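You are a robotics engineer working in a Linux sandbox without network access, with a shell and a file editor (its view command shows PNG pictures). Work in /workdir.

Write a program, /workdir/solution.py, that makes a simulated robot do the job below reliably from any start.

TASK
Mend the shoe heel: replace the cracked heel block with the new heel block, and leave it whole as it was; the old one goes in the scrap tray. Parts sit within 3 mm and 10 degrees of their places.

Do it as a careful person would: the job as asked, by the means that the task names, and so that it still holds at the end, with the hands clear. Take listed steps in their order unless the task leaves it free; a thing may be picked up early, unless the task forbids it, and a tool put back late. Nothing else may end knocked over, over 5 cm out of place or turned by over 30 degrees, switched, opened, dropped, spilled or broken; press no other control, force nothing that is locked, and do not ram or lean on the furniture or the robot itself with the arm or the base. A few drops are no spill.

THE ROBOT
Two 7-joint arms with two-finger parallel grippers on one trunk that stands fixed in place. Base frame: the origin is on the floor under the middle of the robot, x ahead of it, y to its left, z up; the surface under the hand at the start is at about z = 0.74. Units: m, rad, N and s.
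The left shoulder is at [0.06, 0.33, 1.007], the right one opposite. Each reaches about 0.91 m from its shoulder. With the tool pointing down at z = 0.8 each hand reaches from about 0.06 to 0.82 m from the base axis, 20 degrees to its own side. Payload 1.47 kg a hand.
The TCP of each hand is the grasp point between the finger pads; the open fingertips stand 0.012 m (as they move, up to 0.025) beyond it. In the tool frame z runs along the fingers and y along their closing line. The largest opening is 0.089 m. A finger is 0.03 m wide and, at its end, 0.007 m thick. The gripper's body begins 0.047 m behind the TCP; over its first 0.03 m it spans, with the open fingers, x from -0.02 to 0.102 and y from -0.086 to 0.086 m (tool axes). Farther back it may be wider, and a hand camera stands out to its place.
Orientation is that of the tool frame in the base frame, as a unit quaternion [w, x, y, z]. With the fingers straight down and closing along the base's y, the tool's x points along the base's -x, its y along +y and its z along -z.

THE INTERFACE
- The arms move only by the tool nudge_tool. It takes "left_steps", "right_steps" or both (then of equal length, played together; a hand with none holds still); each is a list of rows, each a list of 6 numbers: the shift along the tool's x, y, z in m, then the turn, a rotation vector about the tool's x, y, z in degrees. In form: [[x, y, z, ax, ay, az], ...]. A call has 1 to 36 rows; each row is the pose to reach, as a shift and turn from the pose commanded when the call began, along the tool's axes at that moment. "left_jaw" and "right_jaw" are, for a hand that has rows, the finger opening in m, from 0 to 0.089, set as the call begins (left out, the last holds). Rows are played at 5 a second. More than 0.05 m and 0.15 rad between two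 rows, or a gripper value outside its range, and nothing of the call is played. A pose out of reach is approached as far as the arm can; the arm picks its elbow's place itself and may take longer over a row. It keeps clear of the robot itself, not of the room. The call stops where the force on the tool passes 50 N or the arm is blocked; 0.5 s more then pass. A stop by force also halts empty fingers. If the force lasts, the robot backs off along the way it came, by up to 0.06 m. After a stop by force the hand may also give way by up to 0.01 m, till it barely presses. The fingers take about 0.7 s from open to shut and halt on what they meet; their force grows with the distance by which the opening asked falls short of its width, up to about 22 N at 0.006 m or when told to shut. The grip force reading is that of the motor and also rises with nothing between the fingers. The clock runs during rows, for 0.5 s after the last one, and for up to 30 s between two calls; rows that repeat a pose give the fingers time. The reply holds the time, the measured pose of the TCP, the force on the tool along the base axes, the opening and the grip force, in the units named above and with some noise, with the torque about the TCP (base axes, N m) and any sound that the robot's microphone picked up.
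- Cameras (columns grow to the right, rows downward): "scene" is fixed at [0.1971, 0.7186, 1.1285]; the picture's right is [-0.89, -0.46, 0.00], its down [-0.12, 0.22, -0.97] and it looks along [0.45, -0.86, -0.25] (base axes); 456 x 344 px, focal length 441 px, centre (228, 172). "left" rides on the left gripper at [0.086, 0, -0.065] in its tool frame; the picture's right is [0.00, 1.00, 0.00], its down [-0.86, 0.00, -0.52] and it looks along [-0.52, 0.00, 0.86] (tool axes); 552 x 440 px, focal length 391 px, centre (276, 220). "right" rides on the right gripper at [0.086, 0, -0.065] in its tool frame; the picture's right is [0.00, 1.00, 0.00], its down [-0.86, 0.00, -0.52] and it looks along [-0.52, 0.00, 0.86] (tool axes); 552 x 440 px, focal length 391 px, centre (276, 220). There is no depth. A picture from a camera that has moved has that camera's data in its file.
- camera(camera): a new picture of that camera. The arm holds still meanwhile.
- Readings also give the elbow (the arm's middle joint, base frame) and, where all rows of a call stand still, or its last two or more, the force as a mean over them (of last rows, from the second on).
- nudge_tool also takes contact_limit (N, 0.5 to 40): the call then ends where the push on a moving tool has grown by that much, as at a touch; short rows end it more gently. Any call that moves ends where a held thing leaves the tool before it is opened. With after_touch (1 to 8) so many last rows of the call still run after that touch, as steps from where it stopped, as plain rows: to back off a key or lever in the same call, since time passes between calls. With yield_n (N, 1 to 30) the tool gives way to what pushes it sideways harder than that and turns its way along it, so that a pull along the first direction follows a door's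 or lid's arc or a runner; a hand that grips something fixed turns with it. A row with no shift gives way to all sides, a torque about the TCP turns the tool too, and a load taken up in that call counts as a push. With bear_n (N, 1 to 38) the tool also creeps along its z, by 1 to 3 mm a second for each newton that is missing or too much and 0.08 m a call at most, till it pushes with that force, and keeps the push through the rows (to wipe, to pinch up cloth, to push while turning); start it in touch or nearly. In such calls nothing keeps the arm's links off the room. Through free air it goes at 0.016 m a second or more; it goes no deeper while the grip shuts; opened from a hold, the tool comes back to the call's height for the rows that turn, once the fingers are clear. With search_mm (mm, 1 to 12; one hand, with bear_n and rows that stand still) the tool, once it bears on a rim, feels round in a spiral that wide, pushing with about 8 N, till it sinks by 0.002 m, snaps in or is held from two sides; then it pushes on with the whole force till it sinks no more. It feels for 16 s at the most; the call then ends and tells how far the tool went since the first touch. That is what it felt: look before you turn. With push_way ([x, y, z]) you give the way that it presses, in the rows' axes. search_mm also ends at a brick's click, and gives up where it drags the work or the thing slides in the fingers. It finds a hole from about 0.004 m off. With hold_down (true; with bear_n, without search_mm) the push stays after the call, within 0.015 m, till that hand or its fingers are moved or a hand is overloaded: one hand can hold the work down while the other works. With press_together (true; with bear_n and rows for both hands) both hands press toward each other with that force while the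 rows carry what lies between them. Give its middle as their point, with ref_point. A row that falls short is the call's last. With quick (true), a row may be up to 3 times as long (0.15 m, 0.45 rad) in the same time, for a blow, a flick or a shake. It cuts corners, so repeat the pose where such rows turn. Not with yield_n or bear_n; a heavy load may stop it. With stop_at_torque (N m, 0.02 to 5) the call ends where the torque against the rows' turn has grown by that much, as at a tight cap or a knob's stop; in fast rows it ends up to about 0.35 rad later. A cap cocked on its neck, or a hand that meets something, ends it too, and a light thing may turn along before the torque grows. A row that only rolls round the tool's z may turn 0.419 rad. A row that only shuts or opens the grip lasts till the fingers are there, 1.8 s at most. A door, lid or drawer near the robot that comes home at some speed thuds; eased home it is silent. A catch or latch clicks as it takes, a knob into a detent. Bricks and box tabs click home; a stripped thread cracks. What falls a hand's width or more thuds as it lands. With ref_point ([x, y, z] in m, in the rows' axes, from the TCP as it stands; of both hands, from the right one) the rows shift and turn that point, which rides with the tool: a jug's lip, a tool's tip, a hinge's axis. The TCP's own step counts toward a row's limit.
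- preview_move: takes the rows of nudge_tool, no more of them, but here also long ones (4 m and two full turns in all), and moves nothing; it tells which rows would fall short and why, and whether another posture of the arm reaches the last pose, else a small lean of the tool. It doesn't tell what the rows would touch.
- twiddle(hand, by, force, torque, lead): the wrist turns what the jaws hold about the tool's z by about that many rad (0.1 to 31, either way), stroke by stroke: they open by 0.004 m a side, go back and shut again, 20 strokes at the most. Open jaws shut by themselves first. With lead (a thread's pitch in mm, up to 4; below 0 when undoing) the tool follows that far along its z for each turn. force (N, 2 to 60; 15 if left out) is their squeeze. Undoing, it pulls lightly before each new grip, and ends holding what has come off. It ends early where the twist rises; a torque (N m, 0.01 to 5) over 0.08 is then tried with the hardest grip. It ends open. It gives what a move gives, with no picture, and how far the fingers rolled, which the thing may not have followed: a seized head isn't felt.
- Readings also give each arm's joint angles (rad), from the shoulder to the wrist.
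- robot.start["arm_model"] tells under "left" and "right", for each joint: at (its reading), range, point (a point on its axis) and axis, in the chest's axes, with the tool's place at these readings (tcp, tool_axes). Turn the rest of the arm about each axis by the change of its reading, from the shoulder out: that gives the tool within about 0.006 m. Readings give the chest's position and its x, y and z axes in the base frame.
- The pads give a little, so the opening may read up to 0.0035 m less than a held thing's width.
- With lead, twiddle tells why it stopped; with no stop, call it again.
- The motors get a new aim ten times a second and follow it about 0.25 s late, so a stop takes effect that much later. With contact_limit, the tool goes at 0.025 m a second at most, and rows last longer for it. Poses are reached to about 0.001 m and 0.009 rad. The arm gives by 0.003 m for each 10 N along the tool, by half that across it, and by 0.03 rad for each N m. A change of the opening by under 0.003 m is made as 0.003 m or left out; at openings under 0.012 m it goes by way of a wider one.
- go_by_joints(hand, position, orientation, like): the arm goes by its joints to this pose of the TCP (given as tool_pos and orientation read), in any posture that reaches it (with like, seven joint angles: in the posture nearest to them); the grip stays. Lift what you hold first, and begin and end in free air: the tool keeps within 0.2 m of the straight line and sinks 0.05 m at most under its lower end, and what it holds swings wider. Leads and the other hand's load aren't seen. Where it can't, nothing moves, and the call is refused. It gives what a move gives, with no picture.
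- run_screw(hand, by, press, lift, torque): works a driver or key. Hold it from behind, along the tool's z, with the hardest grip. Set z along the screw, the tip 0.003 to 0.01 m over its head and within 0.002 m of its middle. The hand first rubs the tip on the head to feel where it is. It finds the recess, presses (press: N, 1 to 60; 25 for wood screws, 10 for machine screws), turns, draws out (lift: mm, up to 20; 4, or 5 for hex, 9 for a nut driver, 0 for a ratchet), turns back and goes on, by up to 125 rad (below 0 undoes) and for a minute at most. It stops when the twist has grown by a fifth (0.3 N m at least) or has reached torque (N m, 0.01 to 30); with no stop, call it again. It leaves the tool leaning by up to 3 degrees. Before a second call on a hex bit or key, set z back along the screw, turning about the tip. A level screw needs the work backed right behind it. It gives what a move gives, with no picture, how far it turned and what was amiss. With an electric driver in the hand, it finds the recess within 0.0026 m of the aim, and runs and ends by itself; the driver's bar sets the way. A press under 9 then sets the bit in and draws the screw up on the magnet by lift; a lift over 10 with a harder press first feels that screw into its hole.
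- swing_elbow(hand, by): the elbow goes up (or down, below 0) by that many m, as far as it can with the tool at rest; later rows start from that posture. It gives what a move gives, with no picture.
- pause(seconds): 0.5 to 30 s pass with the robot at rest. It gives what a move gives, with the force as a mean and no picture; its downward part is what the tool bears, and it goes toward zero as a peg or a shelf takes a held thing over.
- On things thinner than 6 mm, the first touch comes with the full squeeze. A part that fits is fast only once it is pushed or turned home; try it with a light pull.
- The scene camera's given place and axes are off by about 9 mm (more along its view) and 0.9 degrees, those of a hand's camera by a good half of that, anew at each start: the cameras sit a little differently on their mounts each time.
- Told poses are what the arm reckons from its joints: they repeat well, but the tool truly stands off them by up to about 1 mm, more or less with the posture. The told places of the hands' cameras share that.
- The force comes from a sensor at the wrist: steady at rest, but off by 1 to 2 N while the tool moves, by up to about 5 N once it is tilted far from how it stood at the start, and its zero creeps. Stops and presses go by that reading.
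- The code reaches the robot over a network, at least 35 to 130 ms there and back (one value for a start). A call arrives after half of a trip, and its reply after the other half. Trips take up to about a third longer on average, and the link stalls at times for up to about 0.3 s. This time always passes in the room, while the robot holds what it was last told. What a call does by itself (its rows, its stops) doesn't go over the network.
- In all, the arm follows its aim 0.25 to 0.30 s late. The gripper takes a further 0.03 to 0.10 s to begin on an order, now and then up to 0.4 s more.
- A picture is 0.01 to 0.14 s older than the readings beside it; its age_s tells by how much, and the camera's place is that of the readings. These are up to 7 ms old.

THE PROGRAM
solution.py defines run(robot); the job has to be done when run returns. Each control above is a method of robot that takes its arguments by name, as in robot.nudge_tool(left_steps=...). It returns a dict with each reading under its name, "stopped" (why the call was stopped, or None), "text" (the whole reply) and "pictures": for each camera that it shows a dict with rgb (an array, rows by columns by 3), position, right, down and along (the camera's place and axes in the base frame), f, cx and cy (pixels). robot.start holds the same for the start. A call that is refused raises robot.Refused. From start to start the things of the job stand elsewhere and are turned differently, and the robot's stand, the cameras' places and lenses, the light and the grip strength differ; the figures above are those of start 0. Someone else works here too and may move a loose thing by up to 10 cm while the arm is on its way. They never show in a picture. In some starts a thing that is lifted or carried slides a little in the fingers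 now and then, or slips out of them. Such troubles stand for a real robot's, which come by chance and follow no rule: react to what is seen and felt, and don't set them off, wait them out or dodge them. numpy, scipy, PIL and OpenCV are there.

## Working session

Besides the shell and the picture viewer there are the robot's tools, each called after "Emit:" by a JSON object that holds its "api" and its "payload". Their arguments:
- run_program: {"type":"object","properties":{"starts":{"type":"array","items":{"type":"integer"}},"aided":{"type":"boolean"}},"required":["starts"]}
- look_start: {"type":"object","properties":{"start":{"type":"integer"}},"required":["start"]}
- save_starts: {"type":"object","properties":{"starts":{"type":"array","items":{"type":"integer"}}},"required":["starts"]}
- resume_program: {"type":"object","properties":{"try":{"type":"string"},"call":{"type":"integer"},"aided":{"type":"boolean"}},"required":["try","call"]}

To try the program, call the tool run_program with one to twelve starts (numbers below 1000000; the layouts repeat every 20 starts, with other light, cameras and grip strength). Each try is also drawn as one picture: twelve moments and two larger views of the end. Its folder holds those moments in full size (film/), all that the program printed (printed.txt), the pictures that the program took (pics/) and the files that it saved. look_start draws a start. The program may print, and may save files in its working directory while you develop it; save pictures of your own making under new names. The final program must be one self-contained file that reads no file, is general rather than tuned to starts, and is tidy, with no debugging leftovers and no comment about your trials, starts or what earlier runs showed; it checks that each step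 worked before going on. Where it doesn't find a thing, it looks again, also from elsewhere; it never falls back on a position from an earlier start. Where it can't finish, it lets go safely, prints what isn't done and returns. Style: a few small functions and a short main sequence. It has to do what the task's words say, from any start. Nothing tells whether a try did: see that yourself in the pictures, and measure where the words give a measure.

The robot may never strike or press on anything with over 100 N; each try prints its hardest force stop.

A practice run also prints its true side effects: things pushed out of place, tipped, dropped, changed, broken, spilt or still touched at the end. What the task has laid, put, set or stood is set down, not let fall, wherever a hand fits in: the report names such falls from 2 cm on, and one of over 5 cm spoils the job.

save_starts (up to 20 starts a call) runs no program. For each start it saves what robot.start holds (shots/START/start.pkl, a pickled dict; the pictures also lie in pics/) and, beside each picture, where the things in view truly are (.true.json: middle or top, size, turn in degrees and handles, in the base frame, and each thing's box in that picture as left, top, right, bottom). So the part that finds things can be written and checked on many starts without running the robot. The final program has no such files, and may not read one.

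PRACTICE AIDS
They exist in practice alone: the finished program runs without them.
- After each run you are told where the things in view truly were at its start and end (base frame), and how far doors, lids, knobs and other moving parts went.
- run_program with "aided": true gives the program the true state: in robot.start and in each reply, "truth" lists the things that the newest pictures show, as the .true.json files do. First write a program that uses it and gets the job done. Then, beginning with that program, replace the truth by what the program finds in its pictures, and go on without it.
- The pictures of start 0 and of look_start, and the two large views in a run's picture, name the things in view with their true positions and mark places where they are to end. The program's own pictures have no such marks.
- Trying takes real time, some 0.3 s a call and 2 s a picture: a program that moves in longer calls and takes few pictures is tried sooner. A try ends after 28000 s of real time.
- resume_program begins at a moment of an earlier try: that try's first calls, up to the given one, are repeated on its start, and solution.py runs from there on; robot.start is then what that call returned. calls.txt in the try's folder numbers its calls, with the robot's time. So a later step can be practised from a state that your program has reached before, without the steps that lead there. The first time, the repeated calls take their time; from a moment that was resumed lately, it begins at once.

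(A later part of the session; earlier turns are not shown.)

```bash
cd /workdir && ls && ls runs | tail -20 && cat dev/build.sh && cat dev/p1_vision.py
```

```text
dev
pics
runs
sheet.py
shots
solution.py
start0
002_start8
003_start8
004_start8
005_start0
005_start1
005_start11
005_start13
005_start2
005_start4
005_start5
005_start7
006_start2
007_start2
008_start11
008_start2
009_start11
009_start17
009_start2
009_start8
#!/bin/bash
cd /workdir
cat dev/p1_vision.py dev/p2_hand.py dev/p3_job.py > dev/core.py
if [ "$1" = final ]; then cp dev/core.py solution.py; else cat dev/core.py dev/dbg.py > solution.py; fi
python3 -c "import solution" && wc -l solution.py
from collections import namedtuple
from itertools import chain

import cv2
import numpy as np
from scipy.spatial.transform import Rotation

TABLE, BOARD = 0.740, 0.752
WIDE, OPEN = 0.089, 0.060
CLEAR_HEIGHT = 0.95
SURE = 0.5
HOLE, POST_X, POST_TOP = 0.009, 0.0007, 0.8905
TRAY_FLOOR = -0.0085
BOARD_SIZE = np.array([0.24, 0.62])

# seat: height of the part's middle on the heel; grip: height of the fingertips over its underside.
Part = namedtuple("Part", "name colour length width height bevel seat grip")
LIFT = Part("heel lift", "brown", 0.0478, 0.0460, 0.008, 0.0, 0.8470, None)
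OLD = Part("cracked heel block", "grey", 0.0468, 0.0443, 0.025, 0.0004, 0.8635, 0.012)
NEW = Part("new heel block", "red", 0.0466, 0.0439, 0.025, 0.0003, 0.8635, 0.008)
BAND = Part("heel band", "gold", 0.0448, 0.0420, 0.009, 0.0004, 0.8805, 0.0017)
TIP = Part("rubber heel tip", "black", 0.0432, 0.0403, 0.011, 0.0009, 0.8905, 0.002)
PARTS = {part.name: part for part in (OLD, NEW, BAND, TIP)}
GRIP_COST = np.array([0, 0.05, 0.5, 0.5])
OVERVIEWS = [(1, (0.33, -0.20, 1.15), 160), (0, (0.33, 0.20, 1.15), -160), (0, (0.35, 0.0, 1.15), 180),
             (0, (0.55, 0.15, 1.10), -90), (0, (0.52, 0.15, 1.10), 90), (1, (0.55, -0.15, 1.10), 90), (1, (0.52, -0.15, 1.10), -90)]


# ---------------------------------------------------------------- poses

def pose(xyz=(0, 0, 0), turn=(0, 0, 0)):
    """4x4 pose, or a stack of them, from a place and a rotation vector."""
    xyz, turn = np.broadcast_arrays(np.asarray(xyz, float), np.asarray(turn, float))
    T = np.zeros(xyz.shape[:-1] + (4, 4))
    T[..., :3, :3] = Rotation.from_rotvec(turn.reshape(-1, 3).copy()).as_matrix().reshape(xyz.shape + (3,))
    T[..., :3, 3], T[..., 3, 3] = xyz, 1
    return T


def level(xyz, yaw):
    return pose(xyz, np.multiply.outer(yaw, (0, 0, 1.0)))


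def downward(xyz, yaw):
    return level(xyz, yaw) @ pose(turn=(np.pi, 0, 0))


def offset(A, B):
    """Shift and rotation vector that lead from A to B, in A's axes."""
    D = inv(A) @ B
    return np.r_[D[:3, 3], Rotation.from_matrix(D[:3, :3]).as_rotvec()]


def turned(T, vectors):
    return vectors @ np.swapaxes(T[..., :3, :3], -1, -2)


def placed(T, points):
    return turned(T, points) + T[..., None, :3, 3]


def raised(T, dz):
    return pose((0, 0, dz)) @ T


def heading(T):
    return np.arctan2(T[..., 1, 0], T[..., 0, 0])


def apart(A, B):
    """How far the rim of a small thing moves between two poses."""
    return norm(placed(A, 0.025 * np.eye(3)) - placed(B, 0.025 * np.eye(3)), axis=-1).max(-1)


def wrap(angle):
    return (angle + np.pi) % (2 * np.pi) - np.pi


def unit(v):
    return v / (norm(v, axis=-1, keepdims=True) + 1e-12)


def grid(*axes):
    return np.stack(np.meshgrid(*axes, indexing="ij"), -1).reshape(-1, len(axes))


def span(half, step):
    return step * np.arange(-round(half / step), round(half / step) + 1)


def circle(count):
    return np.linspace(0, 2 * np.pi, count, endpoint=False)


inv, norm = np.linalg.inv, np.linalg.norm


# ---------------------------------------------------------------- shapes
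# An edge sample is four vectors: point, direction, and the normals of the two faces that meet there.

UP = np.array([0, 0, 1.0])
Shape = namedtuple("Shape", "name edges face colour rise radius")


def segment(start, end, face, other, count):
    points = np.linspace(start, end, 2 * count + 1)[1::2]
    return np.stack(np.broadcast_arrays(points, unit(np.subtract(end, start)), face, other), 1)


def rim(part, z, face):
    """The D-shaped outline of a part at height z; x points to its flat front."""
    front, side = part.length / 2, part.width / 2
    knee = 0.98 * side - front
    angle = np.linspace(0, np.pi, 41)[1::2]
    out = np.c_[-np.sin(angle), np.cos(angle), 0 * angle]
    arc = np.broadcast_arrays(out * (0.98 * side, side, 0) + (knee, 0, z), np.cross(out, UP), out, face)
    flanks = [segment((knee, s * side, z), (front, s * side, z), (0, s, 0), face, 7) for s in (1, -1)]
    return np.concatenate([np.stack(arc, 1), segment((front, -side, z), (front, side, z), (1, 0, 0), face, 12), *flanks])


def rectangle(length, width, z, face, count):
    ends = np.array([(1, 1, 0), (-1, 1, 0), (-1, -1, 0), (1, -1, 0)]) * (length / 2, width / 2, 0) + (0, 0, z)
    return np.concatenate([segment(a, b, face, unit(np.cross(b - a, UP)), count) for a, b in zip(np.roll(ends, 1, 0), ends)])


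def post_square(size, z, face):
    """The outline of the post, or of the hole for it, which shows only along with its face."""
    edges = rectangle(size, size, z, face, 4)
    edges[:, 0, 0] += POST_X
    edges[:, 3] = face
    return edges


def patch(half_length, half_width, z):
    return np.c_[np.delete(grid((-1, 0, 1), (-1, 0, 1)), 4, 0) * (half_length, half_width), np.full(8, z)]


def part_shape(part):
    """A loose part about its middle. The tip's hole shows only from below."""
    top, front, side = part.height / 2, part.length / 2, part.width / 2
    edges = [rim(part, top, UP), rim(part, part.bevel - top, -UP), post_square(HOLE, -top, -UP)]
    if part is not TIP:
        edges.append(post_square(HOLE, top, UP))
    for s in (1, -1):
        edges.append(segment((front, s * side, -top), (front, s * side, top), (1, 0, 0), (0, s, 0), int(top / 0.003)))
    return Shape(part.name, np.concatenate(edges), patch(0.012, 0.012, top), part.colour, top, 0.023)


def heel_shape(stack):
    """The parts on the post, in a frame on the floor under the heel."""
    top, z = stack[-1], stack[-1].seat + stack[-1].height / 2
    edges = [rim(top, z, UP)] + [rim(part, part.seat - part.height / 2, -UP) for part in stack[-2:]]
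    if top is not TIP:
        edges += [post_square(0.0041, POST_TOP, UP), post_square(0.0075, POST_TOP - 0.0045, UP)]
    return Shape("heel", np.concatenate(edges), patch(0.012, 0.012, z), top.colour, None, None)


TRAY = Shape("scrap tray", np.concatenate([rectangle(0.11, 0.09, z, np.sign(z) * UP, 14) for z in (0.0125, -0.0125)]),
             patch(0.035, 0.025, 0), "green", 0.0125, 0.048)


def finger_reach(opening):
    """How much farther the fingers reach at this opening than when wide open."""
    return np.sqrt(0.055 ** 2 - (opening / 2 - 0.00894) ** 2) - 0.04204


def corners(T, half):
    return placed(T, grid(*[(-1, 1)] * 3) * half)


def half_size(part):
    return np.array([part.length, part.width, part.height]) / 2


def hand_points(opening):
    """Points on the wedge-shaped fingers, the gripper's body and the camera, in the tool frame."""
    outline = np.array([(0, 0), (7, 0), (10.5, 5), (14, 10), (17, 15), (20, 21), (30, 40), (42, 58), (42, 90)]) / 1000
    fingers = [(x, s * (opening / 2 + out), 0.012 + finger_reach(opening) - back)
               for x in (-0.016, 0, 0.016) for s in (1, -1) for out, back in outline]
    return np.r_[fingers, grid((-0.04, 0.04), (-0.05, 0, 0.05), [-0.06]), grid((0.07, 0.102), (-0.02, 0.02), [-0.047])]


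def grips(part):
    """Tool poses in a part's frame: twice across its flanks, twice along its length."""
    height = part.grip - part.height / 2 + 0.012 + finger_reach(part.width)
    return downward([(0.002, 0, height)] * 2 + [(0, 0, height)] * 2, np.radians([0, 180, 90, -90]))


def finger_edges(opening):
    """The fingers' outline as their own camera sees it, in the tool frame."""
    lines = np.array([[(10, 0.2, 10.05), (-10, 0.2, 9.85)], [(-13.7, 0.2, 6), (-13.8, 0.2, -12)],
                      [(16.7, 2, 8.83), (16.7, 5.5, 8.83)], [(16.7, 6.96, 7), (16.7, 6.97, -2)],
                      [(8.7, 13.93, -10), (8.7, 14, -26)]]) / 1000 + (0, opening / 2, finger_reach(opening))
    return np.concatenate([segment(*line * (1, s, 1), -UP, -UP, 8) for line in lines for s in (1, -1)])


# ---------------------------------------------------------------- pictures

# Ranges of brightness (as a share of the picture's bright parts), of red / green and of green / blue.
COLOURS = {"black": ((0.01, 0.3), (0.85, 1.6), (0.8, 2.2)), "grey": ((0.22, 0.75), (0.9, 1.25), (0.9, 1.55)),
           "brown": ((0.12, 0.65), (1.3, 2.3), (1.4, 4.0)), "gold": ((0.2, 3.0), (1.0, 1.55), (1.18, 60)),
           "red": ((0.08, 0.9), (2.2, 60), (0.5, 3.0)), "green": ((0.1, 1.1), (0.1, 0.8), (1.0, 3.0)),
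           "pale": ((0.5, 3.0), (0.85, 1.07), (0.85, 1.17)), "wood": ((0.65, 3.0), (1.08, 1.4), (1.18, 1.7))}


def ramp(value, low, high):
    return np.clip((value - low) / (high - low), 0, 1)


class Shot:
    """A picture, the pose of its camera, and the pixels that the fingers hide."""

    def __init__(self, picture, camera):
        self.camera, self.f = camera, picture["f"]
        self.centre = np.array([picture["cx"], picture["cy"]]) - 0.5
        rgb = picture["rgb"].astype(np.float32) / 255
        self.lab = cv2.cvtColor(cv2.GaussianBlur(rgb, (0, 0), 0.6), cv2.COLOR_RGB2Lab)
        r, g, b = cv2.split(cv2.GaussianBlur(rgb, (0, 0), 1.5) + 0.02)
        self.tone = np.log(np.dstack([(r + g + b) / np.percentile(r + g + b, 80), r / g, g / b])).astype(np.float32)
        self.clear = np.ones(rgb.shape[:2], np.uint8)

    def project(self, points):
        local = (points - self.camera[:3, 3]) @ self.camera[:3, :3]
        return self.centre + self.f * local[..., :2] / np.maximum(local[..., 2:], 1e-3)

    def hide(self, points):
        cv2.fillConvexPoly(self.clear, cv2.convexHull(self.project(points).round().astype(np.int32)), 0)

    def edges(self, edges, T):
        """Pixels, image normals, pixels per metre and visibility of edge samples at pose(s) T."""
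        points = placed(T, edges[:, 0])
        pixels = self.project(points)
        along = unit(self.project(points + 1e-4 * turned(T, edges[:, 1])) - pixels)
        sight = self.camera[:3, 3] - points
        distance = norm(sight, axis=-1)
        facing = np.maximum(*[(turned(T, edges[:, k]) * sight).sum(-1) for k in (2, 3)]) / distance
        seen = (facing > 0.05) & (sample(self.clear, pixels) > 0)
        return pixels, along[..., ::-1] * (-1, 1), self.f / distance, seen

    def likeness(self, colour, points):
        """How much the picture shows the colour at these points, from 0 to 1, and which of them it shows at all."""
        pixels = self.project(points)
        low, high = np.log(COLOURS[colour]).T
        tone = sample(self.tone, pixels)
        return ramp(np.minimum(tone - low, high - tone) / (0.3, 0.08, 0.1), -1, 0).min(-1), sample(self.clear, pixels)


def sample(image, pixels):
    """The image at any array of pixels; zero outside of it."""
    flat = pixels.reshape(-1, 2).astype(np.float32)
    rows = np.resize(flat, (len(flat) // 1024 + 1, 1024, 2))
    values = cv2.remap(image, rows, None, cv2.INTER_LINEAR).reshape((-1,) + image.shape[2:])
    return values[:len(flat)].reshape(pixels.shape[:-1] + image.shape[2:])


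def nearest_edges(shot, pixels, normals, reach):
    """Offset along each normal to the best colour edge within reach, and that edge's strength."""
    steps = span(reach + 1, 0.5)
    line = pixels[:, None] + steps[:, None] * normals[:, None]
    sideways = normals[:, None, ::-1] * (-1, 1)
    colours = sample(shot.lab, line + np.reshape([-1.5, 0, 1.5], (3, 1, 1, 1)) * sideways).mean(0)
    slope, steps = norm(colours[:, 4:] - colours[:, :-4], axis=-1), steps[2:-2]
    slope *= sample(shot.clear, line[:, 4:]) * sample(shot.clear, line[:, :-4])
    best = (slope * np.exp(-0.5 * (steps / reach) ** 2)).argmax(1)
    peak = slope[np.arange(len(best)), best]
    weights = np.maximum(slope - 0.6 * peak[:, None], 0) * (abs(steps - steps[best, None]) <= 1.5)
    return weights @ steps / (weights.sum(1) + 1e-9), peak


def fit(shots, edges, T, spread, reaches):
    """Pull a pose onto the pictures' edges. spread says how free each of its six numbers is.

    Returns the pose and the share of its visible outline that lies on a true edge."""
    start, stiffness = T, np.diag(1 / np.square(spread))
    for reach in reaches:
        rows, misses, weights, agree = [], [], [], [np.zeros(4)]
        for shot in shots:
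            pixels, normals, _, seen = shot.edges(edges, T)
            if seen.sum() < 12:
                continue
            pixels, normals = pixels[seen], normals[seen]
            miss, strength = nearest_edges(shot, pixels, normals, reach)
            moved = shot.project(placed(T @ NUDGES, edges[seen, 0]))
            rows.append(((moved - pixels) * normals).sum(-1).T / 1e-5)
            misses.append(miss)
            weights.append(ramp(strength, 1, 14))
            agree.append(ramp(strength, 3, 9) * ramp(abs(miss), 1.8, 0.8))
        if not rows:
            return T, 0.0
        J, miss, weight = np.vstack(rows), np.concatenate(misses), np.concatenate(weights)
        step = np.zeros(6)
        for scale in (1, 0.4, 0.25):
            w = weight / (1 + ((miss - J @ step) / (scale * reach)) ** 2) ** 2 / (0.4 * reach) ** 2
            step = np.linalg.solve(J.T * w @ J + stiffness, J.T * w @ miss - stiffness @ offset(start, T))
        T = T @ pose(step[:3], step[3:])
    return T, float(np.concatenate(agree).mean())


NUDGES = pose(1e-5 * np.eye(6)[:, :3], 1e-5 * np.eye(6)[:, 3:])


def contrast(shots, edges, poses, slack):
    """For each pose, how much the colour changes across its outline, give or take slack metres."""
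    total, count = 0, 8
    for shot in shots:
        pixels, normals, scale, seen = shot.edges(edges[::2], poses)
        across = normals * (slack * scale)[..., None]
        change = norm(sample(shot.lab, pixels + across) - sample(shot.lab, pixels - across), axis=-1)
        total, count = total + (seen * change / (change + 15)).sum(-1), count + seen.sum(-1)
    return total / count


def best_fit(shots, edges, poses, spread, slack, tries):
    """Rank rough poses, fit the most promising ones, and return the best with its share."""
    if not len(poses):
        return None, 0.0
    scores = np.concatenate([contrast(shots, edges, chunk, slack) for chunk in np.array_split(poses, len(poses) // 2000 + 1)])
    fits = []
    for _ in range(tries):
        T = poses[scores.argmax()]
        wide = max(3, 1.5 * slack * shots[-1].f / norm(placed(T, edges[:, 0]).mean(0) - shots[-1].camera[:3, 3]))
        fits.append(fit(shots, edges, T, spread, np.geomspace(wide, 2.5, 7)))
        scores[apart(poses, T) < 3 * slack] = -1
        if scores.max() < 0:
            break
    return max(fits, key=lambda found: found[1])


def tint(shots, colour, points):
    """The share of each group of points that shows the colour."""
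    like, seen = np.concatenate([shot.likeness(colour, points) for shot in shots], -1)
    return (like * seen).sum(-1) / np.maximum(seen.sum(-1), 0.6 * points.shape[-2])


def search(shots, shape, poses, spread, slack):
    """The best match for a shape near any of these poses, spun any way round, and its quality from 0 to 1."""
    poses = poses[tint(shots, shape.colour, placed(poses, shape.face)) > 0.4]
    if not len(poses):
        return None, 0.0
    spins = level((0, 0, 0), circle(24))
    rough = np.max([contrast(shots, shape.edges[::2], poses @ spin, 1.5 * slack) for spin in spins[::3]], 0)
    poses = (poses[np.argsort(-rough)[:150], None] @ spins).reshape(-1, 4, 4)
    T, share = best_fit(shots, shape.edges, poses, spread, slack, 6)
    return T, share * ramp(tint(shots, shape.colour, placed(T, shape.face)), 0.1, 0.6)


RESTING = (0.01, 0.01, 0.0002, 0.002, 0.002, 0.3)
LEANING = (0.01, 0.01, 0.001, 0.02, 0.02, 0.3)
FREE = (0.01, 0.01, 0.006, 0.15, 0.15, 0.3)


def find_board(shots):
    """The pale board on the wood, in a frame on the floor under its middle, and the quality of the match."""
    inside, outline, outside = [rectangle(*BOARD_SIZE + margin, BOARD, UP, 16) for margin in (-0.03, 0, 0.03)]
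    x, y, yaw = grid(0.56 + span(0.24, 0.012), span(0.36, 0.015), span(0.4, 0.05)).T
    poses = level(np.c_[x, y, 0 * x], yaw)
    scores = tint(shots, "pale", placed(poses, inside[::2, 0])) * tint(shots, "wood", placed(poses, outside[::2, 0]))
    return best_fit(shots, outline, poses[np.argsort(-scores)[:20]], RESTING, 0.01, 2)


def camera_mount(pictures, mount):
    """Correct a hand camera's pose in the tool frame from where the open fingers show in its pictures."""
    shots = [Shot(picture, np.eye(4)) for picture in pictures]
    shifts = pose(grid(span(0.016, 0.002), span(0.016, 0.002), span(0.016, 0.004)))
    tool, share = best_fit(shots, finger_edges(WIDE - 0.0002), shifts @ inv(mount), (0.01,) * 3 + (0.01,) * 3, 0.0012, 4)
    return inv(tool) if share > 0.6 else mount
```

```bash
cd /workdir && cat dev/p2_hand.py && cat dev/dbg.py
```

```text
# ---------------------------------------------------------------- one arm

class Mishap(Exception):
    """A step went wrong in a way that another attempt may mend."""


class Stuck(Exception):
    """The job can't go on."""


class Hand:
    """An arm with its gripper and camera. hold is the pose of the held part in the tool frame."""

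    def __init__(self, robot, side):
        start = robot.start
        self.robot, self.side, self.sign = robot, side, 1 if side == "left" else -1
        self.shoulder = start["chest position"] + np.dot(start["arm_model"][side]["point"][0], start["chest axes"])
        self.home = downward((0.30, 0.42 * self.sign, 1.13), -1.2 * self.sign)
        self.part, self.hold, self.bias, self.snaps = None, None, None, 0
        self.read(start)
        self.aim = self.tool
        picture = start["pictures"][side]
        axes = Rotation.from_matrix(np.c_[picture["right"], picture["down"], picture["along"]])
        self.mount = self.given_mount = inv(self.tool) @ pose(picture["position"], axes.as_rotvec())
        self.finger_pictures = [picture]

    def read(self, reply):
        quaternion = np.roll(reply[self.side + "_orientation"], -1)
        self.tool = pose(reply[self.side + "_tool_pos"], Rotation.from_quat(quaternion).as_rotvec())
        self.opening, self.force = reply[self.side + "_gripper_width"], np.array(reply[self.side + "_force"])
        self.wrist = self.sign * reply[self.side + "_joint angles"][6]
        self.stopped = reply["stopped"]
        self.snaps += "snap" in reply["text"]

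    def bearing(self, T):
        return np.arctan2(T[..., 1, 3] - self.shoulder[1], T[..., 0, 3] - self.shoulder[0])

    def comfort(self, tools):
        """0 for poses well within the reach of the arm and the turn of the wrist, falling steeply near their ends."""
        reach = norm(tools[..., :2, 3] - 0.2 * tools[..., :2, 2] - self.shoulder[:2], axis=-1)
        twist = np.degrees(abs(wrap(heading(tools) - self.bearing(tools))))
        return -(np.maximum(reach - 0.65, 0) / 0.045) ** 2 - (np.maximum(twist - 110, 0) / 45) ** 2

    def play(self, path, jaw=None, **options):
        """Send poses to the arm as rows, and notice if the held part is gone."""
        for first in range(0, len(path), 36):
            rows = [(offset(self.aim, T) * np.repeat([1, 180 / np.pi], 3)).tolist() for T in path[first:first + 36]]
            order = {self.side + "_steps": rows} | ({} if jaw is None else {self.side + "_jaw": float(jaw)})
            self.read(self.robot.nudge_tool(**order, **options))
            self.aim = path[first + len(rows) - 1]
            if self.stopped or apart(self.aim, self.tool) > 0.01:
                break
        error = offset(self.aim, self.tool)
        error *= np.repeat([1 if self.stopped or norm(error[:3]) > 0.003 else 0.6, 1 if norm(error[3:]) > 0.025 else 0.25], 3)
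        self.aim = self.aim @ pose(error[:3], error[3:])
        if self.part and (self.opening < self.part.width - 0.006 or "left the tool" in str(self.stopped)):
            self.lose()

    def lose(self):
        part, self.part = self.part, None
        raise Mishap(f"the {part.name} slipped out of the fingers")

    def move(self, *goals, step=0.04, rest=2, **options):
        """Go through the goals in straight lines and come to rest."""
        path = [self.aim]
        for goal in goals:
            change = offset(path[-1], goal)
            count = int(max(norm(change[:3]) / step, norm(change[3:]) / 0.14)) + 1
            shares = np.linspace(0, 1, count + 1)[1:, None] * change
            path += list(path[-1] @ pose(shares[:, :3], shares[:, 3:]))
        self.play(path[1:] + path[-1:] * rest, **options)

    def travel(self, goal, jaw=None):
        """Go to a pose at a height that clears the shoe, turning the way round that the wrist allows."""
        wrist = self.wrist + wrap(self.bearing(self.aim) - self.bearing(goal))
        turn = wrap(wrist + heading(goal) - heading(self.aim)) - wrist
        way = []
        if norm(goal[:2, 3] - self.aim[:2, 3]) > 0.015 or abs(turn) > 0.25:
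            start, end = [raised(T, max(0, CLEAR_HEIGHT - T[2, 3])) for T in (self.aim, goal)]
            middle = downward((start[:3, 3] + end[:3, 3]) / 2, heading(start) + turn / 2)
            way = [start, middle, end] if abs(turn) > 1.5 else [start, end]
        self.move(*way, goal, jaw=jaw)
        if not self.stopped and apart(self.tool, goal) > 0.003:
            self.move(raised(goal, max(0, self.tool[2, 3] - goal[2, 3])), goal)
        if self.stopped or apart(self.tool, goal) > 0.02:
            raise Mishap(f"the {self.side} arm didn't get where it was sent")

    def lower(self, goal, beyond=0.0, step=0.003, limit=3):
        """Go down gently till the goal, or a little beyond it, or a touch. Returns the height left over."""
        self.move(raised(goal, -beyond), step=step, rest=1, contact_limit=limit)
        return self.tool[2, 3] - goal[2, 3]

    def grasp(self, part, T):
        """Shut the fingers on a part that is seen at T; they centre it and square it up between them."""
        self.move(jaw=0, rest=5)
        if not part.width - 0.004 < self.opening < part.length + 0.003:
            raise Mishap(f"the fingers missed the {part.name}")
        hold = inv(self.tool) @ T
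        square = downward(hold[:3, 3] * (1, 0, 1), np.round(heading(hold) / (np.pi / 2)) * np.pi / 2)
        swing = Rotation.from_matrix(hold[:3, :3] @ square[:3, :3].T).as_rotvec() * (0, 1, 0)
        square[:3, :3] = Rotation.from_rotvec(swing).as_matrix() @ square[:3, :3]
        self.part, self.hold, self.bias = part, square, None
        self.look()

    def back_off(self, distance, step=0.02):
        self.move(self.aim @ pose((0, 0, -distance)), step=step)

    def let_go(self):
        self.part = None
        self.move(jaw=min(self.opening + 0.007, WIDE), rest=4)
        self.back_off(0.05)

    def look(self):
        """Take a picture, measure in it how the held part sits, and mask the part and the fingers."""
        picture = self.robot.camera(camera=self.side)["pictures"][self.side]
        if self.opening > WIDE - 0.001 and len(self.finger_pictures) < 4:
            self.finger_pictures.append(picture)
            self.mount = camera_mount(self.finger_pictures, self.given_mount)
        shot = Shot(picture, self.tool @ self.mount)
        for s in (1, -1):
            across = s * (self.opening / 2 + np.array([-0.0005, 0.016]))
            shot.hide(placed(self.tool, grid((-0.016, 0.018), across, (-0.04, 0.011 + finger_reach(self.opening)))))
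        if self.part:
            self.measure_hold(shot)
            shot.hide(corners(self.tool @ self.hold, half_size(self.part)))
        return shot

    def measure_hold(self, shot):
        """Follow the part as it slides between the pads. The first picture, of a known hold, gives the fit's bias."""
        seen = self.hold if self.bias is None else self.hold @ inv(self.bias)
        for swing in (0, 0.5):
            slides = grid(span(0.01, 0.002), [0], span(0.006, 0.002), [0], span(swing, 0.1), [0])
            poses = self.tool @ pose(seen[:3, 3] + slides[:, :3], slides[:, 3:]) @ pose(-seen[:3, 3]) @ seen
            spread = abs(seen[:3, :3].T) @ np.array([(0.005, 0.001, 0.003), (0.01, 0.02 + swing / 5, 0.01)]).T
            T, share = best_fit([shot], part_shape(self.part).edges, poses, spread.T.ravel(), 0.0012, 3)
            if share > 0.45:
                break
        else:
            return
        if self.bias is None:
            self.bias = inv(T) @ self.tool @ self.hold
            self.bias = self.bias if apart(self.bias, np.eye(4)) < 0.004 else np.eye(4)
        self.hold = inv(self.tool) @ T @ self.bias


# ================= debugging wrapper (development only)
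import pickle as _pk, traceback as _tb, time as _tm, builtins as _bi
_LOG, _TXT, _TRUTH = [], [], {}
_clock = [0.0, 0]
def _say(*a):
    _TXT.append('%6.1f c%-3d ' % tuple(_clock) + ' '.join(str(x) for x in a))
def print(*a):
    _say('PRINT', *a); _bi.print('%.0f' % _clock[0], *a)
def _fmt(T):
    return 'None' if T is None else '(%.4f %.4f %.4f) y%.1f t%.1f' % (*T[:3, 3], np.degrees(heading(T)), np.degrees(np.arccos(min(1, abs(T[2, 2])))))
def _err(T, name, dz=0):
    t = _TRUTH.get(name)
    if T is None or t is None: return ''
    d = (T[:3, 3] + (0, 0, dz) - t['centre']) * 1000
    return 'ERR %.1f %.1f %.1f yaw %.1f (true tilt %s)' % (*d, np.degrees(wrap(heading(T) - np.radians(t['yaw']))), t.get('tilt'))
class _Proxy:
    def __init__(s, robot): s.r = robot; s.start = robot.start; s.Refused = robot.Refused; s.n = 0
    def __getattr__(s, name):
        def call(**kw):
            rep = getattr(s.r, name)(**kw); _clock[1] += 1
            if 'time_s' in rep: _clock[0] = rep['time_s']
            if name == 'camera':
                _TRUTH.clear(); _TRUTH.update({t['name']: t for t in rep.get('truth', []) if 'centre' in t})
            elif name == 'nudge_tool':
                h = 'left' if 'left_steps' in kw else 'right'
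                extra = [l for l in rep['text'].split('\n') if l.strip() and not l.startswith(('left_', 'right_', 'chest', 'time_s', 'left joints', 'right joints'))]
                _say('   ', h[0], len(kw[h + '_steps']), {k: v for k, v in kw.items() if 'steps' not in k} or '', rep[h + '_tool_pos'], 'F', rep[h + '_force'], 'w', rep[h + '_gripper_width'], 'j7 %.0f' % np.degrees(rep[h + '_joint angles'][6]), (rep['stopped'] or '')[:90], [e[:150] for e in extra if not e.startswith('stopped')] or '')
            return rep
        return call
_look, _search, _mh, _play = Hand.look, search, Hand.measure_hold, Hand.play
_cur = {}
def _wrap_look(self):
    cam = self.robot.camera
    def spy(**kw):
        rep = cam(**kw); _cur['pic'] = rep['pictures'][self.side]; _cur['truth'] = rep.get('truth'); return rep
    self.robot.camera = spy
    entry = dict(side=self.side, tool=self.tool, opening=self.opening, part=self.part and self.part.name, hold=self.hold, t=_clock[0])
    _say('LOOK #%d' % len(_LOG), self.side, _fmt(self.tool)); _LOG.append(entry)
    try: shot = _look(self)
    finally:
        del self.robot.camera
        entry.update(pic=_cur['pic'], truth=_cur['truth'], mount=self.mount, hold_after=self.hold)
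    shot.index = len(_LOG) - 1
    return shot
Hand.look = _wrap_look
def search(shots, shape, places, spread, slack):
    t0 = _tm.process_time(); T, q = _search(shots, shape, places, spread, slack)
    _say('  search', shape.name, shape.colour, [s.index for s in shots], len(places), 'free' if spread is FREE else '', 'q %.2f' % q, _fmt(T), _err(T, 'heel lift', 0.847) if shape.name == 'heel' else _err(T, shape.name), '%.1fs' % (_tm.process_time() - t0))
    _LOG[shots[-1].index].setdefault('found', []).append((shape.edges, T, q, shape.name))
    return T, q
_bf = best_fit
def best_fit(*a):
    out = _bf(*a); _cur['share'] = out[1]; _cur['T'] = out[0]; return out
def _wrap_mh(self, shot):
    before = self.hold; _mh(self, shot); o = offset(before, self.hold)
    _say('  hold', self.part.name, 'q %.2f' % _cur['share'], 'at', (self.hold[:3, 3] * 1000).round(1), 'change', (o[:3] * 1000).round(1), np.degrees(o[3:]).round(1), 'bias', self.bias is not None and (offset(np.eye(4), self.bias) * np.repeat([1000, 57.3], 3))[[0, 2, 4]].round(1), _err(self.tool @ self.hold, self.part.name))
    _LOG[-1].setdefault('found', []).append((part_shape(self.part).edges, _cur['T'], _cur['share'], 'hold'))
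Hand.measure_hold = _wrap_mh
def _trace(cls, name):
    f = getattr(cls, name)
    def g(self, *a, **k):
        _say('>>', name, *[x.name for x in a if hasattr(x, 'name')], *[_fmt(x) for x in a if isinstance(x, np.ndarray) and x.shape == (4, 4)])
        out = f(self, *a, **k)
        if name == 'lower': _say('<< left %.1f mm' % (out * 1000))
        return out
    setattr(cls, name, g)
for _n in ('pick', 'park', 'scrap', 'mount', 'set_down', 'recover', 'on_heel', 'press_home'): _trace(Worker, _n)
_trace(Hand, 'lower')
_run = run
def run(robot):
    try: _run(_Proxy(robot))
    except Exception: _say(_tb.format_exc()); _bi.print(_tb.format_exc()[-700:])
    finally:
        _bi.print('t=%.0f calls=%d pics=%d' % (_clock[0], _clock[1], len(_LOG)))
        open('log.txt', 'w').write('\n'.join(_TXT) + '\n'); _pk.dump(_LOG, open('log.pkl', 'wb'))
```

```bash
cd /workdir && cat dev/p3_job.py
```

```text
# ---------------------------------------------------------------- what stands where

class Bench:
    """The last seen pose of each thing, by name, and the parts that are on the heel's post."""

    def __init__(self, board, shots):
        self.board, self.at, self.stack = board, {}, [LIFT, OLD, BAND, TIP]
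        self.ground = placed(board, grid(span(0.27, 0.006) - 0.06, span(0.6, 0.006), [0]))
        spots = placed(board, grid(span(0.18, 0.015) - 0.12, span(0.46, 0.02), [0]))
        spots[:, 2] = self.surface(spots)
        self.spots = spots[self.bare(shots, spots)]

    def past_edge(self, points):
        """How far points lie outside the board's nearest edge, and the outward direction there."""
        local = (points[..., :2] - self.board[:2, 3]) @ self.board[:2, :2]
        past = abs(local) - BOARD_SIZE / 2
        return past.max(-1), (np.sign(local) * np.eye(2)[past.argmax(-1)]) @ self.board[:3, :2].T

    def in_tray(self, points):
        return (abs(placed(inv(self.at[TRAY.name]), points))[..., :2] < (0.052, 0.042)).all(-1)

    def surface(self, points):
        return np.where(self.past_edge(points)[0] < 0, BOARD, TABLE)

    def bare(self, shots, spots, radius=0.042):
        """Which spots one of the pictures shows as all board or all wood."""
        disc = grid(span(radius, radius / 5), span(radius, radius / 5), [0])
        discs = spots[:, None] + disc[norm(disc, axis=1) < 1.01 * radius]
        shares = [np.where(spots[:, 2] > TABLE, tint([shot], "pale", discs), tint([shot], "wood", discs)) for shot in shots]
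        return (abs(self.past_edge(spots)[0]) > radius) & (np.max(shares, 0) > 0.96)

    def rests(self, shape, points):
        """Poses in which a thing can rest over these points: on the board or table, across the edge, in the tray."""
        floor = points * (1, 1, 0)
        if shape.rise is None:
            return pose(floor)
        past, outward = self.past_edge(floor)
        tilt = np.arcsin((BOARD - TABLE) / (shape.radius + np.clip(past, 0.004, None)))[:, None]
        poses = [pose(floor + UP * (BOARD + shape.rise))[past < 0.006],
                 pose(floor + UP * (TABLE + shape.rise))[past > shape.radius - 0.008],
                 pose(floor + UP * (TABLE + shape.radius * np.sin(tilt) + shape.rise * np.cos(tilt)),
                      np.cross(UP, outward) * tilt)[(past > 0) & (past < shape.radius + 0.012)]]
        if TRAY.name in self.at and shape is not TRAY:
            inside = placed(inv(self.at[TRAY.name]), floor + UP * BOARD)[self.in_tray(floor + UP * BOARD)]
            poses.append(self.at[TRAY.name] @ pose(inside * (1, 1, 0) + UP * (TRAY_FLOOR + shape.rise)))
        return np.concatenate(poses)

    def boxes(self, but):
        """Boxes round everything except one thing, each as a pose and half a size."""
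        boxes = [(self.board @ pose((0.26, 0.15, 0.87)), (0.11, 0.27, 0.135))]
        for name, T in self.at.items():
            if name == "heel":
                boxes += [(T @ pose((0.01, 0, 0.80)), (0.042, 0.05, 0.045)), (T @ pose((0.125, 0, 0.824)), (0.073, 0.048, 0.072))]
                boxes += [(T @ pose((0, 0, 0.87)), (0.025, 0.025, 0.026))] * (but != name)
            elif name == TRAY.name:
                boxes += [(T @ pose((s * 0.0535, 0, 0)), (0.0015, 0.045, 0.0125)) for s in (1, -1)]
                boxes += [(T @ pose((0, s * 0.0435, 0)), (0.055, 0.0015, 0.0125)) for s in (1, -1)]
            elif name != but:
                boxes.append((T, half_size(PARTS[name])))
        return boxes

    def room(self, points, but):
        """The least gap between each group of points and the things on the bench."""
        return np.min([(abs(placed(inv(T), points)) - half).max(-1).min(-1) for T, half in self.boxes(but)], 0)

    def ease(self, hand, tools, but, opening=OPEN):
        """How well a hand can work at these poses: 0 at best, below -1 when it is doubtful."""
        room = self.room(placed(tools, hand_points(opening)), but)
        return hand.comfort(tools) + np.minimum(room / 0.02 - 1, 0)

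    def seats(self, part):
        return self.at["heel"] @ pose([(0, 0, part.seat)])

    def tray_seats(self, part):
        x, y, yaw = grid(span(0.012, 0.003), span(0.009, 0.003), circle(4)).T
        return self.at[TRAY.name] @ level(np.c_[x, y, 0 * x + part.height / 2 + TRAY_FLOOR], yaw)

    def match(self, shot, shape, near):
        """The pose of a thing that a close picture shows about where it is expected, and the quality of the match."""
        points = near[:3, 3] + grid(span(0.012, 0.003), span(0.012, 0.003), [0])
        T, quality = search([shot], shape, self.rests(shape, points), RESTING, 0.002)
        if shape.rise and T is not None and T[2, 2] < 0.995:
            T, share = fit([shot], shape.edges, T, LEANING, (4, 3, 2.5, 2.5))
        if shape.rise and quality < 0.6:
            leans = pose(turn=[(0, 0, 0)] + [(0.35 * np.cos(a), 0.35 * np.sin(a), 0) for a in circle(6)])
            poses = np.concatenate([pose(points[::2] + UP * dz)[:, None] @ leans for dz in span(0.012, 0.006)])
            free = search([shot], shape, poses.reshape(-1, 4, 4), FREE, 0.002)
            T, quality = free if free[1] > quality + 0.15 else (T, quality)
        return T, quality

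    def measure(self, shot, shape, near):
        T, quality = self.match(shot, shape, near)
        if quality > SURE:
            self.at[shape.name] = T
            return T


# ---------------------------------------------------------------- the worker

class Worker:
    """Both arms at the bench. One works while the other waits at its side."""

    def __init__(self, robot):
        self.hands = [Hand(robot, "left"), Hand(robot, "right")]
        self.hand, self.bench = self.hands[0], None

    def go(self, hand, tool, jaw=None):
        for other in self.hands:
            if other is not hand and apart(other.tool, other.home) > 0.03:
                other.travel(other.home)
        self.hand = hand
        hand.travel(tool, None if hand.part else jaw)

    def overviews(self, near=None):
        """Pictures of the bench from above: first over the place in question, if any, then from all sides."""
        views = [(self.hands[index], downward(xyz, np.radians(yaw))) for index, xyz, yaw in OVERVIEWS]
        if near is not None:
            views.sort(key=lambda view: norm(view[1][:2, 3] - near[:2, 3]))
            above = near[:3, 3] * (1, 1, 0) + UP * (near[2, 3] + 0.25 if near[2, 3] else 1.1)
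            above[:2] += np.minimum(0.6 - norm(above[:2] - self.hand.shoulder[:2]), 0) * unit(above[:2] - self.hand.shoulder[:2])
            views.insert(0, (self.hand, downward(above, heading(self.hand.aim))))
        for hand, view in views:
            self.go(hand, view, WIDE)
            yield hand.look()

    def survey(self):
        shots = []
        for shot in self.overviews():
            shots.append(shot)
            board, quality = find_board(shots) if len(shots) > 2 else (None, 0)
            if quality > 0.45:
                break
        else:
            raise Stuck("the work board isn't to be seen")
        self.bench = bench = Bench(board, shots)
        for shape in (heel_shape(bench.stack), TRAY, part_shape(NEW)):
            bench.at[shape.name] = next(self.sightings(shape, shots))

    def sightings(self, shape, shots):
        """Places where a thing may be, from these pictures and then from new ones; each is offered only once."""
        bench = self.bench
        poses = bench.rests(shape, bench.ground)
        if shape.rise:
            poses = poses[bench.room(poses[:, None, :3, 3], shape.name) > -0.015]
        for group in chain([shots], ([shot] for shot in self.overviews(bench.at.get(shape.name)))):
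            T, quality = search(group, shape, poses, RESTING, 0.004)
            if quality > 0.4:
                yield T
                poses = poses[norm(poses[:, :2, 3] - T[:2, 3], axis=1) > 0.02]
        raise Stuck(f"the {shape.name} isn't to be seen")

    def close_in(self, shape, station):
        """Find a thing from close by. station(T) gives the hand and the pose from which to look at it."""
        shots = []
        for T in chain([self.bench.at[shape.name]], self.sightings(shape, shots)):
            for again in range(3):
                hand, view = station(T)
                if again and hand is self.hand and apart(hand.tool, view) < 0.012:
                    return T
                while self.bench.room(placed(view, hand_points(OPEN)), shape.name) < 0.01 and view[2, 3] < CLEAR_HEIGHT:
                    view = raised(view, 0.02)
                self.go(hand, view, OPEN)
                shots[:] = [hand.look()]
                T = self.bench.measure(shots[0], shape, T)
                if T is None:
                    break
            else:
                return T

    def options(self, part, poses, seats, but):
        """How well each hand and grip serves to take the part from these poses, and to put it at one of the seats."""
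        tools = poses[..., None, :, :] @ grips(part)
        here = np.stack([self.bench.ease(hand, tools, but) for hand in self.hands], -2) - GRIP_COST
        there = np.array([self.bench.ease(hand, seats[:, None] @ grips(part), "heel").max(0) for hand in self.hands])
        return here, there

    def best_grip(self, part, T, seats, but):
        here, there = self.options(part, T, seats, but)
        tools = T @ grips(part)
        at_hand = np.array([apart(hand.tool @ pose((0, 0, 0.03)), tools) < 0.036 for hand in self.hands])
        scores = here + 0.5 * np.maximum(there, -1.2) + 0.12 * at_hand + [[0.05], [0]]
        index, grip = np.unravel_index(scores.argmax(), scores.shape)
        tips = placed(tools[grip], np.r_[hand_points(OPEN), hand_points(part.width)])
        return self.hands[index], raised(tools[grip], max(0, (self.bench.surface(tips) + 0.001 - tips[:, 2]).max()))

    def pick(self, part, seats):
        """Take a part off the heel or up from the bench."""
        bench, on_heel = self.bench, part in self.bench.stack
        shape, inner = (heel_shape(bench.stack), pose((0, 0, part.seat))) if on_heel else (part_shape(part), np.eye(4))

        def station(T):
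            hand, tool = self.best_grip(part, T @ inner, seats(part), shape.name)
            return hand, tool @ pose((0, 0, -0.06))

        T = self.close_in(shape, station)
        hand, view = station(T)
        self.go(hand, view, OPEN)
        if hand.lower(view @ pose((0, 0, 0.06)), step=0.005, limit=4) > 0.003:
            raise Mishap(f"the hand met something on its way to the {part.name}")
        seen = bench.measure(hand.look(), shape, T)
        if seen is None or apart(seen, T) > 0.006:
            raise Mishap(f"the {part.name} has moved")
        tool = seen @ inv(T) @ view @ pose((0, 0, 0.06))
        if apart(hand.tool, tool) > 0.0012:
            hand.lower(tool)
        hand.grasp(part, seen @ inner)
        bench.at[part.name] = seen @ inner
        bench.stack = [other for other in bench.stack if other is not part]
        hand.back_off(0.055 if on_heel else 0.03, step=0.008)
        if hand.stopped:
            raise Mishap(f"the {part.name} doesn't come free")

    def set_down(self, seat):
        """Lower the held part till it rests at this pose, and leave it there."""
        hand, part = self.hand, self.hand.part
        tool = seat @ inv(hand.hold)
        hand.move(raised(tool, 0.035))
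        hand.lower(raised(tool, 0.006), step=0.005)
        left = hand.tool[2, 3] - tool[2, 3] if hand.stopped else hand.lower(tool, beyond=0.008, step=0.002)
        if abs(left) > 0.006:
            raise Mishap(f"the {part.name} found no rest where it was to go")
        self.bench.at[part.name] = hand.tool @ hand.hold
        hand.let_go()

    def park(self, seats):
        """Lay the held part on a bare spot from which a hand can take it on to one of the seats."""
        hand, part, bench = self.hand, self.hand.part, self.bench
        spots = bench.spots[norm(bench.spots[:, :2] - hand.shoulder[:2], axis=1) < 0.7]
        poses = level(spots[:, None] + (0, 0, part.height / 2), heading(seats(part)[0]) + circle(8)).reshape(-1, 4, 4)
        here, there = self.options(part, poses, seats(part), part.name)
        scores = bench.ease(hand, poses @ inv(hand.hold), part.name) + (here + there).max((1, 2))
        scores += 4 * np.minimum(bench.room(poses[:, None, :3, 3], part.name), 0.1) + 0.05 * (poses[:, 2, 3] > BOARD + part.height / 4)
        scores -= 0.5 * apart(poses, hand.tool @ hand.hold) + 0.03 * abs(wrap(heading(poses) - heading(hand.tool @ hand.hold)))
        scores -= 0.6 * ramp((inv(bench.board) @ poses)[:, 0, 3], -0.05, -0.15)
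        seat = poses[scores.argmax()]
        self.go(hand, raised(seat @ inv(hand.hold), 0.07))
        hand.look()
        self.set_down(seat)

    def scrap(self):
        """Set the held part down in the tray, and see that it lies there."""
        hand, part, bench = self.hand, self.hand.part, self.bench

        def best_seat():
            seats = bench.tray_seats(part)
            scores = bench.ease(hand, seats @ inv(hand.hold), part.name, part.width + 0.008)
            scores -= 3 * norm(seats[:, :2, 3] - bench.at[TRAY.name][:2, 3], axis=1) + 0.04 * abs(wrap(heading(seats) - heading(hand.tool @ hand.hold)))
            return seats[scores.argmax()]

        def station(T):
            bench.at[TRAY.name] = T
            return hand, raised(best_seat() @ inv(hand.hold), 0.16) @ pose((-0.02, 0, 0))

        self.close_in(TRAY, station)
        seat = best_seat()
        self.go(hand, raised(seat @ inv(hand.hold), 0.05))
        self.set_down(seat)
        T = bench.measure(hand.look(), part_shape(part), bench.at[part.name])
        if T is None or not bench.in_tray(T[None, :3, 3]).all():
            raise Mishap(f"the {part.name} isn't seen in the tray")

    def mount(self):
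        """Slide the held part onto the post, push it home if it is the tip, and see that it sits."""
        hand, part, bench = self.hand, self.hand.part, self.bench
        onto, snaps = pose((0, 0, part.seat)), hand.snaps
        above = POST_TOP - part.seat + part.height / 2
        heel = self.close_in(heel_shape(bench.stack), lambda T: (hand, raised(T @ onto @ inv(hand.hold), above + 0.035) @ pose((-0.03, 0, 0))))
        tool = heel @ onto @ inv(hand.hold)
        hand.move(raised(tool, above + 0.012), step=0.02)
        hand.move(raised(tool, above + 0.005), step=0.004)
        left, before = above + 0.005, np.inf
        while 0.003 < left < before - 0.001:
            left, before = hand.lower(tool, beyond=0.002, step=0.002, limit=7), left
            tool[:2, 3] = hand.tool[:2, 3]
        if left > 0.003:
            raise Mishap(f"the {part.name} didn't slide onto the post")
        if part is TIP:
            hand.move(rest=12, bear_n=20)
        hand.let_go()
        if not self.on_heel(part):
            raise Mishap(f"the {part.name} isn't seen on the heel")
        if part is TIP and hand.snaps == snaps:
            self.press_home()

    def press_home(self):
        """Push the tip down with the shut fingertips."""
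        hand, snaps = self.hand, self.hand.snaps
        top = TIP.seat + TIP.height / 2 + 0.012 + finger_reach(0.01)
        tool = downward(placed(self.bench.at["heel"], [(POST_X, 0, top)])[0], heading(hand.aim))
        hand.move(raised(tool, 0.015), jaw=0.01, rest=4)
        hand.lower(tool, beyond=0.002)
        hand.move(rest=15, bear_n=32)
        hand.back_off(0.05)
        if hand.snaps == snaps:
            raise Stuck("the tip is on the heel but wasn't heard to snap home")

    def on_heel(self, part):
        """Look, from where the hand is, whether the part is the topmost on the post."""
        bench, hand, heel = self.bench, self.hand, self.bench.at["heel"]
        self.go(hand, downward(heel[:3, 3] + UP * (part.seat + 0.08), heading(hand.aim)), OPEN)
        shot, below = hand.look(), [other for other in bench.stack if other is not part]
        without, with_it = [bench.match(shot, heel_shape(stack), heel)[1] for stack in (below, below + [part])]
        bench.stack = below + [part] * bool(with_it > max(without, 0.4))
        if part in bench.stack:
            bench.at.pop(part.name, None)
        else:
            bench.at[part.name] = heel @ pose((0, 0, part.seat))
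        return part in bench.stack

    def carry(self, part, seats, put=None):
        """Take a part and put it at one of its seats, by way of the bench if its first grip doesn't get there."""
        for _ in range(10):
            try:
                if not self.hand.part:
                    self.pick(part, seats)
                if put and self.bench.ease(self.hand, seats(part) @ inv(self.hand.hold), "heel", part.width + 0.008).max() > -1.2:
                    return put()
                self.park(seats)
                if not put:
                    return
            except Mishap as mishap:
                print(f"Trying again: {mishap}.")
                self.recover(part)
        raise Stuck(f"the {part.name} couldn't be brought to its place")

    def recover(self, part):
        hand = self.hand
        over_heel = norm(hand.tool[:2, 3] - self.bench.at["heel"][:2, 3]) < 0.05
        if hand.part:
            return hand.back_off(0.05)
        if part.name in self.bench.at and hand.opening < OPEN - 0.005:
            self.bench.at[part.name] = level(np.r_[hand.tool[:2, 3], self.bench.surface(hand.tool[:3, 3]) + part.height / 2], heading(hand.tool))
        hand.let_go()
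        if over_heel:
            self.on_heel(part)

    def withdraw(self):
        for hand in self.hands:
            hand.travel(hand.home, WIDE)


def run(robot):
    worker = Worker(robot)
    try:
        worker.survey()
        bench = worker.bench
        worker.carry(TIP, bench.seats)
        worker.carry(BAND, bench.seats)
        worker.carry(OLD, bench.tray_seats, worker.scrap)
        for part in (NEW, BAND, TIP):
            worker.carry(part, bench.seats, worker.mount)
        print("The heel is mended.")
    except (Stuck, Mishap, robot.Refused) as reason:
        print(f"Not done: {reason}.")
    worker.withdraw()
```

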